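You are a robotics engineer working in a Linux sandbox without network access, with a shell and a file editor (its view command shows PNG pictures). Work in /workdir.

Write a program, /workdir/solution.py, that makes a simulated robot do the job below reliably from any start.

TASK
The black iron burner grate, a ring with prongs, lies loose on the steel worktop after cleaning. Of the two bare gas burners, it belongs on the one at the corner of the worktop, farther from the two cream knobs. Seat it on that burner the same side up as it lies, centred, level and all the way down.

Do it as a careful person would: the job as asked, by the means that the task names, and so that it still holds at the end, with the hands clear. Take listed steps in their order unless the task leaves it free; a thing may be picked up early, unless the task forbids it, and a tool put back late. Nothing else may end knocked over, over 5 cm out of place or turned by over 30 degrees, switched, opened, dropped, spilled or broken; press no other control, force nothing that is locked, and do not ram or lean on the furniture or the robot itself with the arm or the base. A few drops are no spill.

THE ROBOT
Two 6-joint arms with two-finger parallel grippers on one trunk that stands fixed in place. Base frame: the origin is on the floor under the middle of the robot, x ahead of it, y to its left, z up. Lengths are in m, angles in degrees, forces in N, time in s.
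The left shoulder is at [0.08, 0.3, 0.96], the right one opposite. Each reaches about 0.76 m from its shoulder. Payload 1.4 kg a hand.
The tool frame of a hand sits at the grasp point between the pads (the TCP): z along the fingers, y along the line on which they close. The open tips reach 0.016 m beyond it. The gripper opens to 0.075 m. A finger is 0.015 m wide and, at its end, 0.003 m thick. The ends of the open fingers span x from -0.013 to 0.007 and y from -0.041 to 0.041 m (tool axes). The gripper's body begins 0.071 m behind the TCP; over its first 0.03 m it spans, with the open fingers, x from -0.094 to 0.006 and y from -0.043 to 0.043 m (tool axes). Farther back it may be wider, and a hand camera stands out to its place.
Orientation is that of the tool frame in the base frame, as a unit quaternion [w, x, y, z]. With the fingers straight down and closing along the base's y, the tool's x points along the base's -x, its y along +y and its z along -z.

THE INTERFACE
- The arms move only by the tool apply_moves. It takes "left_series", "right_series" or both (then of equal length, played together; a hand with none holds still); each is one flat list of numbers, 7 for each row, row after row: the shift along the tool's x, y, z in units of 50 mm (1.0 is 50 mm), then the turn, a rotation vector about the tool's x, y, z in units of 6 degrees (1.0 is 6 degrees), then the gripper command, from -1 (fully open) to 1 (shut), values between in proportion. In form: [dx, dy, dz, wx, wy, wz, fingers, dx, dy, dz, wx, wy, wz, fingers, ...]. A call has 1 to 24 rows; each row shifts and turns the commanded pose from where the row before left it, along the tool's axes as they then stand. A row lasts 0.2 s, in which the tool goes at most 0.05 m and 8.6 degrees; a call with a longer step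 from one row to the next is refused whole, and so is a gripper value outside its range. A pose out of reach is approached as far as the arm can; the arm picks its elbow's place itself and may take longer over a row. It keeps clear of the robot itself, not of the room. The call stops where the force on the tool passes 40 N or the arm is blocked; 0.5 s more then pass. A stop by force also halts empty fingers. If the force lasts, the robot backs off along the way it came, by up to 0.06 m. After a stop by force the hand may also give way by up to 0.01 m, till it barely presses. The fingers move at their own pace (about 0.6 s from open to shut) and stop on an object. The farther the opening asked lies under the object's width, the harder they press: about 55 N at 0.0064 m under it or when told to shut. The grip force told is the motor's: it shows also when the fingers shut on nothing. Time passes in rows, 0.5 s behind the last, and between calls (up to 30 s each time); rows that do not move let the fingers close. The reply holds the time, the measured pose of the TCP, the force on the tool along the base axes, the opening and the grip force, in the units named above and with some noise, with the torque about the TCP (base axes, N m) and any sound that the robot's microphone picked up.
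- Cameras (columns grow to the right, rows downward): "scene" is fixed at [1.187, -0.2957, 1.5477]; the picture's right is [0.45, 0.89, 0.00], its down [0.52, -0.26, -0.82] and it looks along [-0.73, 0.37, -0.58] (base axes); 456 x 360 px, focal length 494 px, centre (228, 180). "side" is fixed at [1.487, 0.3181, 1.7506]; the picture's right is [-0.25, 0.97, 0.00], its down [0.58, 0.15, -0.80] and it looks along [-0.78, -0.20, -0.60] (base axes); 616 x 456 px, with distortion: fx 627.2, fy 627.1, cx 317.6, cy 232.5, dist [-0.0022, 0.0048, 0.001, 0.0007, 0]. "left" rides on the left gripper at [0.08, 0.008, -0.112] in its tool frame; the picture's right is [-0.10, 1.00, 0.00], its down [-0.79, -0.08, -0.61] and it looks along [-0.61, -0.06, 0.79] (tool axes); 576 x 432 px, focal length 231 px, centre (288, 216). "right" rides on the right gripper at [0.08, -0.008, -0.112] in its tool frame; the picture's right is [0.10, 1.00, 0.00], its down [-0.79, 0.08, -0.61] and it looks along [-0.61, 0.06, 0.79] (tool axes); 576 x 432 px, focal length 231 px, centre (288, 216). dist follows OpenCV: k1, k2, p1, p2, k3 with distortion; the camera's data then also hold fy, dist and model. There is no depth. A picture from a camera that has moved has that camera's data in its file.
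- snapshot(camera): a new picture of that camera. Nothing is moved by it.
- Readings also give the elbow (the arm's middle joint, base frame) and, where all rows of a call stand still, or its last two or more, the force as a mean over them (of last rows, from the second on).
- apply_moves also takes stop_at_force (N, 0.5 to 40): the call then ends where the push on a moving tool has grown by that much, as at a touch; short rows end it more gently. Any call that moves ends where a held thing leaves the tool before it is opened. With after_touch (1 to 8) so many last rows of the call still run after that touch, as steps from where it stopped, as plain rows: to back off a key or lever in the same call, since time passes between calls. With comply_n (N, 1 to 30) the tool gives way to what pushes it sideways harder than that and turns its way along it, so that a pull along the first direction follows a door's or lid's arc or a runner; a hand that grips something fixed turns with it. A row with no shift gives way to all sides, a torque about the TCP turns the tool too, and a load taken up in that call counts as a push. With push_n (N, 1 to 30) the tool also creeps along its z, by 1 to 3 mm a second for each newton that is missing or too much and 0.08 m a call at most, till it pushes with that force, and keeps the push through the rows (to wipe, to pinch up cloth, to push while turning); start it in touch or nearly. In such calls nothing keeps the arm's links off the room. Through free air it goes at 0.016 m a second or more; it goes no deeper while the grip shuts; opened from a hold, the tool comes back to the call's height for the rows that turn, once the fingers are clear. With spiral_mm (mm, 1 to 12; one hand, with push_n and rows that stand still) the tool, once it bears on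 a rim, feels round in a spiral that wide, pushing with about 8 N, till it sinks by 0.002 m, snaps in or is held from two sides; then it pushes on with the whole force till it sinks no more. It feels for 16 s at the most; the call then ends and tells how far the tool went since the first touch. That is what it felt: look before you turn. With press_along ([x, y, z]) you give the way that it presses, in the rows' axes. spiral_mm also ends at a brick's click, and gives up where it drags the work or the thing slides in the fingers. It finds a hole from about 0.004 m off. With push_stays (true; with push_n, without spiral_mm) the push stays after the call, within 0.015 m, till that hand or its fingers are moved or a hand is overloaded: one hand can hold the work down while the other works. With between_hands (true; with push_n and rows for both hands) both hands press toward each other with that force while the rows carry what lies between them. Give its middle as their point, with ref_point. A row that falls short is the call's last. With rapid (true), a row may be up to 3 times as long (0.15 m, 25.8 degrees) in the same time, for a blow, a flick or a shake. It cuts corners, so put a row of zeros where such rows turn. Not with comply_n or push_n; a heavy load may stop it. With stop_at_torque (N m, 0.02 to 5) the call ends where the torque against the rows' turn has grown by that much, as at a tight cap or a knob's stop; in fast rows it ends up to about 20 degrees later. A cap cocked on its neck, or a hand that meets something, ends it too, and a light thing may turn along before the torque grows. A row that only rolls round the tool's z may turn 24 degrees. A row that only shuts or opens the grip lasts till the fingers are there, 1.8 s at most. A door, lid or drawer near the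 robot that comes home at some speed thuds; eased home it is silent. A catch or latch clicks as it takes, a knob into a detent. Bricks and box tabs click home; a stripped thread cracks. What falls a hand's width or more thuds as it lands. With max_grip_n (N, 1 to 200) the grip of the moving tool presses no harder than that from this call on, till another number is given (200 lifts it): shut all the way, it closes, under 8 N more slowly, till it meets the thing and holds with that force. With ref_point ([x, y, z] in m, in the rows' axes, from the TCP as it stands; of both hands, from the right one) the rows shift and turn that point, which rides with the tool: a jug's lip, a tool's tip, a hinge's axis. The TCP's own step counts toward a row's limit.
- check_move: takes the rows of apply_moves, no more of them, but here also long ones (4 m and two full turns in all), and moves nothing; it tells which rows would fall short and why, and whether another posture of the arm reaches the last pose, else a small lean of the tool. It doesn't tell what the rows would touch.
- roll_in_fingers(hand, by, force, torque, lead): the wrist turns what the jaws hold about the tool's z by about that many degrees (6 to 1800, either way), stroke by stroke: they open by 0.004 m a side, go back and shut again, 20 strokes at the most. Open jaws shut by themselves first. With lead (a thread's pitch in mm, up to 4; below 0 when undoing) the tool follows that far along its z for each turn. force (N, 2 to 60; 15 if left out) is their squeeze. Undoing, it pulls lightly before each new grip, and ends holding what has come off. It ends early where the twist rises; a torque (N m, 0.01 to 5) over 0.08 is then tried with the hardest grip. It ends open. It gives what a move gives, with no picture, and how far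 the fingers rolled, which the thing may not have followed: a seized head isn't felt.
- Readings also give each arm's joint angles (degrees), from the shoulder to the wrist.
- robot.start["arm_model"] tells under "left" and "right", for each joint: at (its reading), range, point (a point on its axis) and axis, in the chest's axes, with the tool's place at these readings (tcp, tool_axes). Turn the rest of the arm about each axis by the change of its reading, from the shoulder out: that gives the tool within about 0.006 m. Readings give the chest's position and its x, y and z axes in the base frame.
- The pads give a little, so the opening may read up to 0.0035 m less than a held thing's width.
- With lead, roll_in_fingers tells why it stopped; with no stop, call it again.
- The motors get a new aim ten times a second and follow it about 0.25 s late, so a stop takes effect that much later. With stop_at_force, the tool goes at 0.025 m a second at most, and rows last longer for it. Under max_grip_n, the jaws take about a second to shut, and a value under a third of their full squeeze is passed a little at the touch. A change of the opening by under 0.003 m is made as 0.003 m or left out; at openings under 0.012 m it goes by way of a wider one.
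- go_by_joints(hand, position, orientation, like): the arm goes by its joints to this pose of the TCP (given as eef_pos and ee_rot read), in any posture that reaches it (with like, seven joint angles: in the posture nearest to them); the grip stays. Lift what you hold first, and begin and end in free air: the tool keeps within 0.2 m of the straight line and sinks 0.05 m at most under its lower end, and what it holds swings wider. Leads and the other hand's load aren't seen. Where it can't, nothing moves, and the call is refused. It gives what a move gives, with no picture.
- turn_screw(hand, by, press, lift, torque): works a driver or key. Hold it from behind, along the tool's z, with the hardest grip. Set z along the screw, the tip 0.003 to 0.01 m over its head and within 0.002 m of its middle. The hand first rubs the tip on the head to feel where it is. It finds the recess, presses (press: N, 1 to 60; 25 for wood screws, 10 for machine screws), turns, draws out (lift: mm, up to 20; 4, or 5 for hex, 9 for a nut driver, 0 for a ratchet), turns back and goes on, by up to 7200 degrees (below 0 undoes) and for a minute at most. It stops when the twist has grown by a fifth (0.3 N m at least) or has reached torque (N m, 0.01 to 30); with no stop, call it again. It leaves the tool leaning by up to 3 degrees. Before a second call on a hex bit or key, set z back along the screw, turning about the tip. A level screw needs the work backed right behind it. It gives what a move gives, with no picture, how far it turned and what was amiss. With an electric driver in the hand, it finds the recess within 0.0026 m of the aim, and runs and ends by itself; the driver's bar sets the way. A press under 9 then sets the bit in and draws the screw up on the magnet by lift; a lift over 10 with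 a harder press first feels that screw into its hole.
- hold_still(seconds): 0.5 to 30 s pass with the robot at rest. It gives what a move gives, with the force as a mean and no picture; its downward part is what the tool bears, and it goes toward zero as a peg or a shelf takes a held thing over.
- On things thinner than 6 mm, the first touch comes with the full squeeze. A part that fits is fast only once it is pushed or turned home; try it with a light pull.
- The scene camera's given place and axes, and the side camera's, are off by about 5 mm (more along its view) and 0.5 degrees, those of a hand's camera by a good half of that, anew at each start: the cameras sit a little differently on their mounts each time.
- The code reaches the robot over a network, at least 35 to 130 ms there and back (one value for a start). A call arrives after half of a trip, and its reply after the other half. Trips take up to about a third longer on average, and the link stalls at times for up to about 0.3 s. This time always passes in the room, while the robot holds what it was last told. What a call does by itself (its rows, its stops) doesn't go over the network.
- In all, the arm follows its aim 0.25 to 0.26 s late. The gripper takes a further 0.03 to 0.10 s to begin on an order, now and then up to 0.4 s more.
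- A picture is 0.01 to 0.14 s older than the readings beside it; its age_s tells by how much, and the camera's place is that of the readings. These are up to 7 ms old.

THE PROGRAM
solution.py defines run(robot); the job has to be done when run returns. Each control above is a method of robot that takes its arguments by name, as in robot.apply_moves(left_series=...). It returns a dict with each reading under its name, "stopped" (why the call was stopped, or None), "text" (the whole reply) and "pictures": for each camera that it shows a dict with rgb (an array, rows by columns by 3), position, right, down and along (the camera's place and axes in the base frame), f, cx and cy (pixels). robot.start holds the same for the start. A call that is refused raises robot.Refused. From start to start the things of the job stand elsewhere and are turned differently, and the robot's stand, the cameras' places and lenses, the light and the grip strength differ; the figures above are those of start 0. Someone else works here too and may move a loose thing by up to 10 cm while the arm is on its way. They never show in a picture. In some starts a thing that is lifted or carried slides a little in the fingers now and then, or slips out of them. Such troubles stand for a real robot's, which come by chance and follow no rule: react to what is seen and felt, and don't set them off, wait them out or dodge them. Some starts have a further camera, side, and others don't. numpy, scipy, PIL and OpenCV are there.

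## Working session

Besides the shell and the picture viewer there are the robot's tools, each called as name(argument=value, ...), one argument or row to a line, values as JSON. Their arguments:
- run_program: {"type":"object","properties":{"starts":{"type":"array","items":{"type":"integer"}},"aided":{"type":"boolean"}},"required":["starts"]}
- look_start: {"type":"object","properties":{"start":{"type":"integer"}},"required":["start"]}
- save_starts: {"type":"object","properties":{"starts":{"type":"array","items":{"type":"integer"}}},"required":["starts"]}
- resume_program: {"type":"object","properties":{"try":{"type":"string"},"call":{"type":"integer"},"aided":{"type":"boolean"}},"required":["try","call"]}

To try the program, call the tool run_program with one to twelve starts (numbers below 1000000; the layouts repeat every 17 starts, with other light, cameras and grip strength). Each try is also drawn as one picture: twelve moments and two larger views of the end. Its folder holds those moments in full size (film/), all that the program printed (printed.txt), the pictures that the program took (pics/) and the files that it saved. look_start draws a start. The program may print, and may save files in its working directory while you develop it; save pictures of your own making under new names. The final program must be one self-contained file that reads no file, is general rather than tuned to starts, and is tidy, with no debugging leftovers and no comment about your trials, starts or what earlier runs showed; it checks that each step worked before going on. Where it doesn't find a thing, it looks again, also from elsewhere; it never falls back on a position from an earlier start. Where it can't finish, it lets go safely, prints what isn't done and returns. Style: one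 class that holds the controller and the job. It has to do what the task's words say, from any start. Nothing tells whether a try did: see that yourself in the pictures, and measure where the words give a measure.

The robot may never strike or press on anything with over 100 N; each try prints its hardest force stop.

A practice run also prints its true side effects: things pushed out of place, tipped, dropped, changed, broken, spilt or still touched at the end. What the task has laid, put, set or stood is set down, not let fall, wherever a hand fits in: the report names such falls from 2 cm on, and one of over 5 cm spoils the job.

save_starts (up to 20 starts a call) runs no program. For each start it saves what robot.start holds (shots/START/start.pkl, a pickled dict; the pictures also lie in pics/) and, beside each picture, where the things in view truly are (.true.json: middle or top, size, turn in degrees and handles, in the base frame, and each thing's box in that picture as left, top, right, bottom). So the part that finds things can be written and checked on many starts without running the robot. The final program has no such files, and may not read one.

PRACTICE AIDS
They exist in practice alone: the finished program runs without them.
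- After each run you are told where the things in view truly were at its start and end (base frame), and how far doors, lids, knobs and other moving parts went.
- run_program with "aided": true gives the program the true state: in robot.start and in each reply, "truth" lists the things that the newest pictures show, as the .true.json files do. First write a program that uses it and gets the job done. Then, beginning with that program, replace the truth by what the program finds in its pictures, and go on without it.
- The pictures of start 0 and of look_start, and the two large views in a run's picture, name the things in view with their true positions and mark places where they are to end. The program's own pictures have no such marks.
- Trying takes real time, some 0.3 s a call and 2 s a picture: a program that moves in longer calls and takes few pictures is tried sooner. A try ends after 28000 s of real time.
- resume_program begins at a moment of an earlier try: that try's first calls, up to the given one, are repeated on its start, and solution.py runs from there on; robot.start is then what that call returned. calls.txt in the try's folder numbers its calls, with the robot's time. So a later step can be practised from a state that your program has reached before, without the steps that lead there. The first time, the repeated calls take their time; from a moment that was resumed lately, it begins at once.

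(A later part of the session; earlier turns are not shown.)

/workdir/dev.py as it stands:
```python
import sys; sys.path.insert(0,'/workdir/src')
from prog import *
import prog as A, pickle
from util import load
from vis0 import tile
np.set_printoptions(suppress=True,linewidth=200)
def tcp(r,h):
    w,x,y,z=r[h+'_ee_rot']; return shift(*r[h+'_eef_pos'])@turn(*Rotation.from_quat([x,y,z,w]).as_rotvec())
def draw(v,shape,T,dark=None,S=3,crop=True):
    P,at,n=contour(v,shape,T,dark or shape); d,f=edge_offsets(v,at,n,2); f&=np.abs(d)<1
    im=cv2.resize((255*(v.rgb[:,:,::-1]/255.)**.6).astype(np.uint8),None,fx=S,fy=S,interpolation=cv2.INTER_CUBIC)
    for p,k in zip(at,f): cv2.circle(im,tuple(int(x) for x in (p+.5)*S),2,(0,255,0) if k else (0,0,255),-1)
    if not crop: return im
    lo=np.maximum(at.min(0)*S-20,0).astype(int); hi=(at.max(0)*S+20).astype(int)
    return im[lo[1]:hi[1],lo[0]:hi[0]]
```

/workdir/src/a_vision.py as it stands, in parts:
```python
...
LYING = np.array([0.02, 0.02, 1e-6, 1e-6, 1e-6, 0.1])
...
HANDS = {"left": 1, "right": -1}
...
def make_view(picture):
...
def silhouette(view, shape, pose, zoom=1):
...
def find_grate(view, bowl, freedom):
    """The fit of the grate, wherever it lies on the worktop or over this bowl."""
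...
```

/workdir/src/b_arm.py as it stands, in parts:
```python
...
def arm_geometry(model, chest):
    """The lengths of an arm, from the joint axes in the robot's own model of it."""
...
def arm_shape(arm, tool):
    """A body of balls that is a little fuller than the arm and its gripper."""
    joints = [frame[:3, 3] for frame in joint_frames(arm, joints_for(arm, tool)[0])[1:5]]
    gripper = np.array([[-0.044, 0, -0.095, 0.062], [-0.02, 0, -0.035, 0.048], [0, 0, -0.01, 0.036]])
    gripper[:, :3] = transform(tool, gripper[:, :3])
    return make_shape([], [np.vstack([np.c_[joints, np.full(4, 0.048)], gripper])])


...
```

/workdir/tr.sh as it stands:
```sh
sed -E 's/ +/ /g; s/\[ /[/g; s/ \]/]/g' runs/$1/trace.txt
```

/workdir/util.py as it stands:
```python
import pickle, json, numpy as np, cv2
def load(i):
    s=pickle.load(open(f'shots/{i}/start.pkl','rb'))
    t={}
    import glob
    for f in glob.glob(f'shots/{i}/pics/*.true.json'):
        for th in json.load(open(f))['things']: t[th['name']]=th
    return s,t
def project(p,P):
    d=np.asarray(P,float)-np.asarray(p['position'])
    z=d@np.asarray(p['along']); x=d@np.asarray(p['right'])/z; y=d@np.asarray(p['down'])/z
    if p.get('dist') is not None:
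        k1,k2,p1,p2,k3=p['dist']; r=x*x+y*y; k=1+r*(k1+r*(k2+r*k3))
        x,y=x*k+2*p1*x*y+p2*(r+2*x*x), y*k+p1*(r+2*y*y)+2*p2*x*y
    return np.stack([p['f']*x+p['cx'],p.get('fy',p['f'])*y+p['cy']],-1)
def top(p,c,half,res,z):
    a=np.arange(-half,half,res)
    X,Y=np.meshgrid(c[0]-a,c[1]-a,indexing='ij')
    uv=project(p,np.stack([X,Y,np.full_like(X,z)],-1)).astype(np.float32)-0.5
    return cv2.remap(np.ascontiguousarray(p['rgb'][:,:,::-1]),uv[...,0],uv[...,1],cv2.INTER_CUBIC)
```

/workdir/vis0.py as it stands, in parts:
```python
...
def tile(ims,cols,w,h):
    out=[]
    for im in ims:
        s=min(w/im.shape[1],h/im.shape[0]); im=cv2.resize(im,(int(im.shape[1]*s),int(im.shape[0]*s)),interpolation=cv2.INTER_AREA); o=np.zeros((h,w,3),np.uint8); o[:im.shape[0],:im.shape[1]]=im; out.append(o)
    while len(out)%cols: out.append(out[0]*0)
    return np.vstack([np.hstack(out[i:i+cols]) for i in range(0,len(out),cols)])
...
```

```bash
cd /workdir; for i in 0 5 10; do bash tr.sh 007_start$i | grep -E "==|rise|inhand" | cut -c1-200; done; echo;  bash tr.sh 007_start3 | sed -E 's/ lag\[[^]]*\]//' | grep -v -E "park" | cut -c1-190
```

```text
== right tilt35 az35 at[0.56 -0.04 0.924] step[-0.064 0.046] 47 to[-0.045 -0.21]
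 rise inward,fwd ['1.6,-0.4 n708', '1.8,-0.4 n647'] read 0.2,1.6 2 [0.919, 0.951]
 rise inward,fwd ['0.3,-0.9 n649', '0.4,-1.0 n698'] read 0.4,1.9 1 [0.922, 0.951]
== left tilt40 az-8 at[0.606 0.091 0.924] step[0.038 0.213] -0 to[-0. -0.]
 rise inward,fwd ['1.7,0.1 n587', '1.9,0.3 n531'] read 3.7,-2.3 2 [0.921, 0.951]
 rise inward,fwd ['2.2,0.5 n194', '1.6,0.8 n153'] read 4.1,-1.6 2 [0.925, 0.957]
 inhand [-0.6 8.4] ['[-1.6 7.6] sh0.80 n132 d0.5', '[0.4 9.2] sh0.80 n101 d0.6'] true[-2. 8.]
 inhand [0.2 -0.3] ['[-0.4 -0.8] sh0.81 n128 d0.5', '[0.9 0.2] sh0.90 n96 d0.6'] true[0. 0.]
== right tilt48 az15 at[0.649 -0.124 0.938] step[-0.109 0.104] 66 to[-0.045 -0.15]
 rise inward,fwd ['1.6,-0.6 n561', '1.9,-0.4 n638'] read 3.8,3.7 2 [0.918, 0.95]
 rise inward,fwd ['-2.2,1.6 n582', '-1.7,1.6 n487'] read 4.4,4.4 3 [0.921, 0.959]
== left tilt48 az-9 at[0.642 0.053 0.938] step[0.03 0.156] 10 to[0. 0.]
 rise inward,fwd ['1.9,-0.2 n446', '1.9,0.0 n460'] read -1.3,-1.8 2 [0.923, 0.955]
 rise inward,fwd ['1.1,-0.0 n150', '2.3,0.4 n195'] read -1.4,-1.7 2 [0.925, 0.957]
 inhand [-1.1 8.7] ['[0.1 10.4] sh0.91 n114 d1.0', '[-2.2 7.] sh0.83 n129 d0.4'] true[-2. 9.]
 inhand [0.4 -2.1] ['[1.5 -0.6] sh0.92 n157 d0.7', '[-0.8 -3.6] sh0.85 n130 d0.4'] true[-1. -2.]
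== right tilt48 az13 at[0.631 -0.331 0.935] step[-0.009 0.3] -12 to[-0. 0.]
 rise inward,fwd ['2.5,0.5 n456', '2.2,0.5 n333'] read 1.7,-0.1 2 [0.927, 0.961]
 rise inward,fwd ['-0.1,0.8 n118', '0.9,-0.0 n129'] read 1.5,0.4 1 [0.923, 0.952]
 inhand [-3.4 -1.9] ['[-3.7 -1.8] sh0.52 n76 d0.8', '[-3.2 -2.1] sh0.84 n104 d0.5'] true[-4. 0.]
 inhand [-1.6 0.2] ['[-2.1 0.5] sh0.51 n78 d0.8', '[-1.2 -0.1] sh0.84 n97 d0.5'] true[-2. 2.]

 survey scene [0.5654 -0.078 0.9033] rel[-55.6 -235.8] yaw4.6 sh0.96 n813 true[-57. -237.]
 survey side [0.5719 -0.0703 0.9122] rel[-55.6 -238.2] yaw4.8 sh0.92 n728 true[-57. -237.]
== left tilt40 az5 at[0.558 0.014 0.921] step[0.056 0.237] 0 to[0. 0.]
 16.6 take l n32 p[0.519 0.012 1.023] e[-0.4 0.5 5.3][-0.5 -0.3 -0.1] m8 F7 w75.0 | [0.572, -0.08] y-176.0 t0 [0.91, 0.933]
 sight fing0.77[3.5 0.1 -5.7] sh[0.13, 0.9, 0.9, 0.9, 0.9, 0.9] n609 doubt0.3 d[8.5 -15.5 21.6][-1.5 -2.9 -1.]
 18.5 take l n 4 p[0.539 -0.001 0.966] e[-0.7 0.9 -3.6][0.1 0.8 0.4] m25 F5 w75.0 | [0.572, -0.08] y-176.0 t0 [0.91, 0.933]
 sight fing0.60[3.3 0.3 -5.6] sh[0.84] n403 doubt0.4 d[-2. 4. -1.1][-0. -0.3 0.2]
 20.3 take l n 5 p[0.562 0.004 0.943] e[-2.9 0.8 3.7][-0.1 0.3 0.2] m25 F14 w75.0 | [0.572, -0.08] y-176.0 t0 [0.91, 0.933]
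 21.1 take l n 1 p[0.564 0.002 0.938] e[-0.3 -0.9 -0.5][0.1 -0.1 -0.2] m25 F6 w75.0 | [0.572, -0.08] y-176.0 t0 [0.91, 0.933]
 sight fing0.65[3.5 -0.2 -5.5] sh[0.73] n231 doubt0.5 d[-1.1 2.7 -1.1][0.1 0.4 0.2]
 22.1 take l n 1 p[0.566 0.003 0.937] e[2.6 -2.8 -1.][-0.3 -0.7 -0.3] m27 F10 w75.0 | [0.572, -0.08] y-176.0 t0 [0.91, 0.933]
 22.9 take l n 1 p[0.563 0.006 0.937] e[-0.2 -0.2 -0.7][0.3 0.1 -0.2] m26 F2 w75.0 | [0.572, -0.08] y-176.0 t0 [0.91, 0.933]
 sight fing0.66[3.4 -0. -5.5] sh[0.73] n230 doubt0.5 d[0.3 -0.1 0.][-0. -0. 0.]
 24.5 set_grip l n 3 p[0.563 0.005 0.937] e[-0.3 -0.5 -1.][0.1 0.3 -0.2] m25 F3 w57.1 | [0.572, -0.08] y-176.0 t0 [0.91, 0.933]
 26.6 carry l n 7 p[0.567 0.005 0.956] e[3.5 0. 0.8][-0.1 -0.2 0.3] m21 F16 w57.1 | [0.575, -0.079] y-175.0 t2 [0.923, 0.955]
 rise inward,fwd ['1.9,0.1 n553', '1.9,-0.1 n367'] read 4.0,2.9 2 [0.923, 0.955]
 29.7 carry l n16 p[0.634 0.128 1.013] e[0. 0. 0.][-0. -0. -0.] m40 F1 w0.0 stopped in row 9 (left hand): the held thing left the tool; the commanded pose is now the measured one | [0.603, -
 30.5 let_go l n 1 p[0.634 0.128 1.013] e[-0.1 0. 0.][-0. -0. -0.] m41 F0 w0.0 | [0.603, -0.008] y-176.0 t0 [0.91, 0.933]
 32.1 set_grip l n 3 p[0.634 0.128 1.014] e[-0.2 -0.4 0.1][0.1 0. 0.1] m40 F3 w74.2 | [0.603, -0.008] y-176.0 t0 [0.91, 0.933]
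 33.7 let_go l n 5 p[0.59 0.133 1.055] e[4. -0. -5.][0.2 0.2 -0.2] m52 F4 w74.2 | [0.603, -0.008] y-176.0 t0 [0.91, 0.933]
 survey scene [0.5957 -0.0067 0.9033] rel[-25.2 -164.5] yaw4.5 sh0.96 n690 true[-26. -165.]
 survey side [0.602 0.0013 0.9122] rel[-25.4 -166.6] yaw4.6 sh0.92 n591 true[-26. -165.]
== left tilt40 az4 at[0.588 0.086 0.921] step[0.025 0.166] 0 to[0. 0.]
 50.2 take l n28 p[0.55 0.084 1.019] e[-0.4 1.4 2.1][-0.5 -0.3 -0.1] m25 F9 w74.2 | [0.603, -0.008] y-176.0 t0 [0.91, 0.933]
 sight fing0.84[3.4 0.1 -5.4] sh[0.2, 0.9, 0.9, 0.9, 0.9, 0.9] n499 doubt0.4 d[10.3 -11.4 20.7][-0.9 -3.2 -1.]
 52.2 take l n 4 p[0.573 0.074 0.975] e[0.5 0.4 5.8][-0.4 -0.3 0.2] m41 F3 w74.2 | [0.603, -0.008] y-176.0 t0 [0.91, 0.933]
 53.0 take l n 1 p[0.572 0.074 0.971] e[0. 0.4 2.1][-0.2 -0.2 0.1] m42 F2 w74.2 | [0.603, -0.008] y-176.0 t0 [0.91, 0.933]
 sight fing0.70[3.5 -0.1 -5.2] sh[0.85] n337 doubt0.5 d[-2.6 1.9 -1.][-0. -0.2 0.]
 54.8 take l n 5 p[0.594 0.076 0.939] e[-2.5 -1. 0.3][0.2 0.3 -0.1] m38 F3 w74.2 | [0.603, -0.008] y-176.0 t0 [0.91, 0.933]
 55.6 take l n 1 p[0.597 0.075 0.939] e[-0.1 -1.4 -0.1][0.1 -0.3 -0.3] m39 F2 w74.2 | [0.603, -0.008] y-176.0 t0 [0.91, 0.933]
 sight fing0.71[3.3 -0.4 -6.] sh[0.74] n193 doubt0.7 d[-1.9 4.1 -0.9][-0.1 0.3 0.3]
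 56.5 take l n 1 p[0.597 0.076 0.937] e[2.9 -4.3 -0.9][-0. -0.8 -0.5] m40 F1 w74.2 | [0.603, -0.008] y-176.0 t0 [0.91, 0.933]
 57.3 take l n 1 p[0.597 0.077 0.937] e[2.6 -3.8 -1.2][-0.7 -0.8 -0.2] m42 F5 w74.4 | [0.603, -0.008] y-176.0 t0 [0.91, 0.933]
 58.1 take l n 1 p[0.596 0.079 0.938] e[2. -2. -0.6][-0.9 -0.4 -0.2] m42 F9 w74.4 | [0.603, -0.008] y-176.0 t0 [0.91, 0.933]
 59.0 take l n 1 p[0.588 0.086 0.934] e[-5.9 5.8 -3.9][1. 1.6 0.2] m41 F5 w74.4 | [0.603, -0.008] y-176.0 t0 [0.91, 0.933]
 59.9 take l n 1 p[0.593 0.084 0.939] e[-1.7 3.3 0.8][0.6 0.5 0.1] m40 F8 w74.2 | [0.603, -0.008] y-176.0 t0 [0.91, 0.933]
 sight fing0.61[3.4 -0. -5.6] sh[0.82] n212 doubt0.6 d[0.7 -1.2 -0.4][0.1 -0.4 -0.3]
 60.8 take l n 1 p[0.594 0.083 0.94] e[-1.9 3.9 2.3][0.4 0.6 0.1] m40 F1 w74.2 | [0.603, -0.008] y-176.0 t0 [0.91, 0.933]
 61.6 take l n 1 p[0.596 0.081 0.941] e[0.5 1.3 3.4][0.1 -0.2 0.1] m40 F6 w74.2 | [0.603, -0.008] y-176.0 t0 [0.91, 0.933]
 62.4 take l n 1 p[0.598 0.079 0.941] e[2.2 -0.1 3.2][-0.1 -0.5 0.1] m40 F1 w74.2 | [0.603, -0.008] y-176.0 t0 [0.91, 0.933]
 63.3 take l n 1 p[0.596 0.08 0.936] e[0.9 0.2 -2.3][0.1 -0. -0.] m41 F1 w74.2 | [0.603, -0.008] y-176.0 t0 [0.91, 0.933]
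 64.0 take l n 1 p[0.596 0.08 0.935] e[0.5 0.3 -2.5][0.1 -0. 0.1] m41 F2 w74.2 | [0.603, -0.008] y-176.0 t0 [0.91, 0.933]
 sight fing0.63[3.1 0. -5.4] sh[0.78] n194 doubt0.6 d[-2.1 -2.3 0.9][-0.1 0.5 -0.]
 65.1 let_go l n 1 p[0.596 0.08 0.936] e[0.4 0.3 0.2][0.1 -0.1 0.] m41 F2 w74.2 | [0.603, -0.008] y-176.0 t0 [0.91, 0.933]
 66.3 set_grip l n 3 p[0.596 0.08 0.936] e[0.4 0.3 0.2][0. -0.1 0.] m42 F2 w74.2 | [0.603, -0.008] y-176.0 t0 [0.91, 0.933]
 67.9 let_go l n 5 p[0.558 0.077 0.983] e[3.7 -0.9 -5.7][0. 0.4 -0.4] m47 F3 w74.2 | [0.603, -0.008] y-176.0 t0 [0.91, 0.933]
 survey scene [0.5957 -0.0067 0.9033] rel[-25.2 -164.5] yaw4.5 sh0.96 n690 true[-26. -165.]
 survey side [0.602 0.0013 0.9122] rel[-25.4 -166.6] yaw4.6 sh0.92 n591 true[-26. -165.]
== left tilt40 az4 at[0.589 0.086 0.921] step[0.025 0.166] 0 to[-0. 0.]
 84.9 take l n28 p[0.55 0.084 1.022] e[-0.6 1. 4.7][-0.5 -0.4 -0.1] m24 F3 w74.2 | [0.603, -0.008] y-176.0 t0 [0.91, 0.933]
 sight fing0.84[3.1 0.2 -5.5] sh[0.21, 0.88, 0.88, 0.88, 0.88, 0.88] n492 doubt0.4 d[10.3 -11.7 20.8][-1. -3.2 -1.]
 86.9 take l n 4 p[0.572 0.074 0.976] e[-0.4 0.6 6.3][-0.3 -0.4 0.2] m42 F1 w74.2 | [0.603, -0.008] y-176.0 t0 [0.91, 0.933]
 87.7 take l n 1 p[0.572 0.074 0.968] e[-0.2 0.4 -0.9][0.2 0.1 -0.1] m42 F2 w74.2 | [0.603, -0.008] y-176.0 t0 [0.91, 0.933]
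 sight fing0.70[3.4 -0.1 -5.2] sh[0.82] n313 doubt0.5 d[-3.5 2.4 -0.5][0.1 0. 0.2]
 89.4 take l n 5 p[0.593 0.074 0.938] e[-2.5 -2.8 -2.1][0.4 0.1 -0.5] m39 F13 w74.2 | [0.603, -0.008] y-176.0 t0 [0.91, 0.933]
 90.2 take l n 1 p[0.598 0.076 0.94] e[2.3 -0.7 0.5][0. -0.2 0.1] m36 F9 w74.2 | [0.603, -0.008] y-176.0 t0 [0.91, 0.933]
 91.0 take l n 1 p[0.597 0.076 0.938] e[1.5 -0.3 -2.][0.1 0.1 0.2] m36 F7 w74.2 | [0.603, -0.008] y-176.0 t0 [0.91, 0.933]
 91.9 take l n 1 p[0.597 0.076 0.938] e[1.4 -0.2 -1.8][-0.4 -0.1 -0.1] m38 F11 w74.2 | [0.603, -0.008] y-176.0 t0 [0.91, 0.933]
 92.7 take l n 1 p[0.597 0.076 0.938] e[1. -0.7 -1.8][-0.3 -0.1 -0.1] m38 F9 w74.2 | [0.603, -0.008] y-176.0 t0 [0.91, 0.933]
 sight fing0.69[3.1 -0.2 -5.2] sh[0.73] n188 doubt0.7 d[-1.3 3. -0.7][-0.1 0.1 0.1]
 93.6 take l n 1 p[0.596 0.078 0.938] e[1.9 -2.1 -0.9][-0.3 -0.6 -0.1] m41 F10 w74.4 | [0.603, -0.008] y-176.0 t0 [0.91, 0.933]
 94.4 take l n 1 p[0.594 0.078 0.938] e[-0.1 -1.5 -0.8][-0.3 -0.1 0.2] m41 F7 w74.2 | [0.603, -0.008] y-176.0 t0 [0.91, 0.933]
 sight fing0.66[3. -0.4 -5.5] sh[0.78] n197 doubt0.6 d[0.6 0.6 0.3][0. 0.1 0.1]
 96.0 set_grip l n 3 p[0.593 0.079 0.937] e[-1.6 -0.5 -2.1][-0.2 0.2 -0.1] m41 F1 w57.3 | [0.603, -0.008] y-176.0 t0 [0.91, 0.933]
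 98.0 carry l n 7 p[0.59 0.081 0.947] e[-2.6 1.8 -8.2][0.5 1.2 0.2] m39 F14 w57.3 | [0.599, -0.005] y-175.0 t2 [0.913, 0.948]
 98.8 carry l n 1 p[0.591 0.08 0.952] e[-1.9 1.4 -3.2][0.2 0.7 0.3] m38 F11 w57.3 | [0.6, -0.006] y-175.0 t2 [0.918, 0.952]
 rise inward,fwd ['1.5,-1.1 n479', '1.3,-0.8 n301'] read 3.5,2.3 2 [0.918, 0.952]
101.9 carry l n11 p[0.617 0.247 0.957] e[-0.6 2. 2.][-0.5 0.2 0.5] m60 F8 w57.3 | [0.627, 0.156] y-175.0 t4 [0.922, 0.965]
 rise inward,fwd ['1.6,-1.3 n224', '3.5,-0.6 n107'] read 4.2,2.9 4 [0.922, 0.965]
104.0 carry l n 6 p[0.618 0.246 0.946] e[-0.2 1.7 7.1][-0.4 -0.2 0.5] m66 F7 w57.3 | [0.627, 0.156] y-175.0 t4 [0.912, 0.954]
104.8 carry l n 1 p[0.618 0.245 0.945] e[-0.3 0.5 6.2][-0.4 -0.2 0.1] m66 F8 w57.3 | [0.627, 0.156] y-175.0 t4 [0.911, 0.952]
106.8 carry l n 7 p[0.615 0.248 0.937] e[-3. 3.1 4.5][1.7 0.1 -0.6] m69 F4 w57.3 | [0.623, 0.157] y-176.0 t1 [0.908, 0.935]
 inhand [-5.8 0.] ['[-5.2 1.7] sh0.83 n147 d0.7', '[-6.4 -1.7] sh0.90 n76 d0.5'] true[-6. 0.]
109.3 carry l n 7 p[0.623 0.244 0.945] e[-0.6 -0.7 6.4][0.1 -0.9 -0.2] m64 F13 w57.3 | [0.632, 0.153] y-176.0 t3 [0.913, 0.951]
111.4 carry l n 7 p[0.621 0.245 0.937] e[-3.2 0.5 4.2][1.7 -0.2 -1.3] m65 F6 w57.3 | [0.628, 0.153] y-177.0 t1 [0.908, 0.935]
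 inhand [-0.8 -3.8] ['[-0.3 -2.] sh0.83 n158 d0.7', '[-1.3 -5.5] sh0.91 n79 d0.5'] true[-1. -4.]
113.9 carry l n 7 p[0.624 0.247 0.943] e[-0.5 -1.6 4.1][-0. -0.4 -0.2] m62 F10 w57.3 | [0.632, 0.156] y-176.0 t3 [0.911, 0.948]
114.7 carry l n 1 p[0.624 0.248 0.943] e[-0.4 -0.9 4.5][-0.1 -0.4 0.] m62 F7 w57.3 | [0.633, 0.156] y-176.0 t3 [0.911, 0.949]
116.9 carry l n 7 p[0.622 0.251 0.937] e[-2.3 2.3 4.4][1.6 -0.2 -0.6] m64 F8 w57.3 | [0.63, 0.159] y-176.0 t1 [0.908, 0.935]
 inhand [1.8 1.6] ['[1.9 3.2] sh0.88 n144 d0.7', '[1.7 0.] sh0.92 n81 d0.5'] true[1. 2.]
119.4 carry l n 7 p[0.625 0.249 0.943] e[1.9 2. 3.9][1. -0.8 0.4] m63 F8 w57.3 | [0.634, 0.16] y-175.0 t2 [0.911, 0.944]
120.2 carry l n 1 p[0.625 0.249 0.943] e[2. 1.8 4.2][1. -0.9 0.5] m63 F7 w57.3 | [0.634, 0.16] y-175.0 t2 [0.911, 0.945]
121.0 carry l n 1 p[0.624 0.247 0.943] e[1.6 0.4 4.6][0.8 -1. 0.2] m64 F10 w57.3 | [0.634, 0.159] y-175.0 t2 [0.91, 0.945]
121.9 carry l n 1 p[0.624 0.247 0.943] e[1.3 0.3 4.6][1. -1.3 0.2] m65 F9 w57.3 | [0.634, 0.159] y-175.0 t2 [0.91, 0.946]
123.9 carry l n 7 p[0.622 0.249 0.938] e[-0.4 2.5 5.][1.6 -0.9 -0.9] m66 F3 w57.3 | [0.63, 0.159] y-177.0 t1 [0.908, 0.936]
 inhand [1.5 0.3] ['[1.3 1.8] sh0.88 n144 d0.7', '[1.8 -1.1] sh0.92 n82 d0.5'] true[1. 2.]
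125.3 let_go l n 1 p[0.623 0.25 0.938] e[0.2 0.4 0.6][0.2 -0.3 -0.1] m67 F11 w57.3 | [0.63, 0.159] y-177.0 t1 [0.908, 0.936]
126.7 set_grip l n 3 p[0.622 0.249 0.938] e[0. -0.6 0.4][0.4 -0.2 0.] m67 F4 w75.0 | [0.63, 0.159] y-177.0 t0 [0.908, 0.932]
128.3 let_go l n 5 p[0.584 0.247 0.986] e[3.2 -0.3 -5.][-0. -0. -0.3] m77 F4 w75.0 | [0.63, 0.159] y-177.0 t0 [0.908, 0.932]
 survey scene [0.6228 0.1606 0.9033] rel[1.9 2.7] yaw3.7 sh0.96 n187 true[1. 2.]
 survey side [0.6281 0.1692 0.9122] rel[0.7 1.2] yaw3.8 sh0.93 n141 true[1. 2.]
```

```bash
cd /workdir; cat > t7.py <<'E'
from dev import *
import glob,time
for f in sorted(glob.glob(sys.argv[1])):
    log=pickle.load(open(f+'/log.pkl','rb')); s=log[0][2]; B={}; arms={h:arm_geometry(s['arm_model'][h],s['chest position']) for h in HANDS}
    b=[t for t in s['truth'] if 'seat' in t['name']][0]['top']; ims=[]
    for k,a,o in log:
        if k=='survey' and o: B[a]=o.burner
        if k=='apply_moves': last=o
        if k=='state': st=o
        if k=='snapshot' and a['camera'] in B and st['who'][-1]=='carry' and not st['load']:
            c=a['camera']; v=make_view(o['pictures'][c])
            for h in HANDS: v.hidden|=silhouette(v,arm_shape(arms[h],tcp(last,h)),np.eye(4))
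            t0=time.time(); g=find_grate(v,B[c],LYING); t=[t for t in o['truth'] if t['name']=='burner grate'][0]
            print(f,c,g and (((g.pose-B[c])[:2,3]*1000).round(1),round(g.share,2),g.count),((np.array(t['centre'])-b)[:2]*1000).round(),round(time.time()-t0,1))
            if len(ims)<2:
                im=(255*(v.rgb[:,:,::-1]/255.)**.6).astype(np.uint8).copy(); cv2.drawContours(im,cv2.findContours(v.hidden,cv2.RETR_LIST,cv2.CHAIN_APPROX_NONE)[0],-1,(0,0,255),1); ims.append(im)
    globals().setdefault('IM',[]).extend(ims)
cv2.imwrite('my/a.png',tile(IM,4,420,330))
E
python t7.py 'runs/007*'
```

```text
runs/007_start0 scene None [-2.  8.] 1.1
runs/007_start0 side (array([-0.8,  8.9]), np.float64(0.85), np.int64(88)) [-2.  8.] 1.0
runs/007_start0 scene None [0. 0.] 1.0
runs/007_start0 side (array([1. , 0.2]), np.float64(0.9), np.int64(95)) [0. 0.] 1.0
runs/007_start10 scene None [-4.  0.] 1.0
runs/007_start10 side (array([-3.2, -2. ]), np.float64(0.86), np.int64(95)) [-4.  0.] 1.0
runs/007_start10 scene None [-2.  2.] 1.0
runs/007_start10 side (array([-1.2, -0.1]), np.float64(0.84), np.int64(97)) [-2.  2.] 1.0
runs/007_start3 scene (array([-5.2,  1.7]), np.float64(0.83), np.int64(145)) [-6.  0.] 1.0
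runs/007_start3 side (array([-6.3, -1.9]), np.float64(0.88), np.int64(76)) [-6.  0.] 1.0
runs/007_start3 scene (array([-0.3, -2. ]), np.float64(0.83), np.int64(158)) [-1. -4.] 1.0
runs/007_start3 side (array([-1.3, -5.5]), np.float64(0.91), np.int64(79)) [-1. -4.] 1.0
runs/007_start3 scene (array([1.9, 3.2]), np.float64(0.88), np.int64(144)) [1. 2.] 1.0
runs/007_start3 side (array([1.7, 0.1]), np.float64(0.93), np.int64(80)) [1. 2.] 1.0
runs/007_start3 scene (array([1.3, 1.7]), np.float64(0.88), np.int64(144)) [1. 2.] 1.0
runs/007_start3 side (array([ 1.8, -1.1]), np.float64(0.92), np.int64(82)) [1. 2.] 1.0
runs/007_start5 scene (array([-0. , 10.4]), np.float64(0.9), np.int64(112)) [-2.  9.] 1.0
runs/007_start5 side (array([-2.2,  7. ]), np.float64(0.83), np.int64(129)) [-2.  9.] 1.0
runs/007_start5 scene (array([ 1.5, -0.7]), np.float64(0.92), np.int64(154)) [-1. -2.] 1.0
runs/007_start5 side (array([-0.8, -3.6]), np.float64(0.85), np.int64(130)) [-1. -2.] 1.0
```

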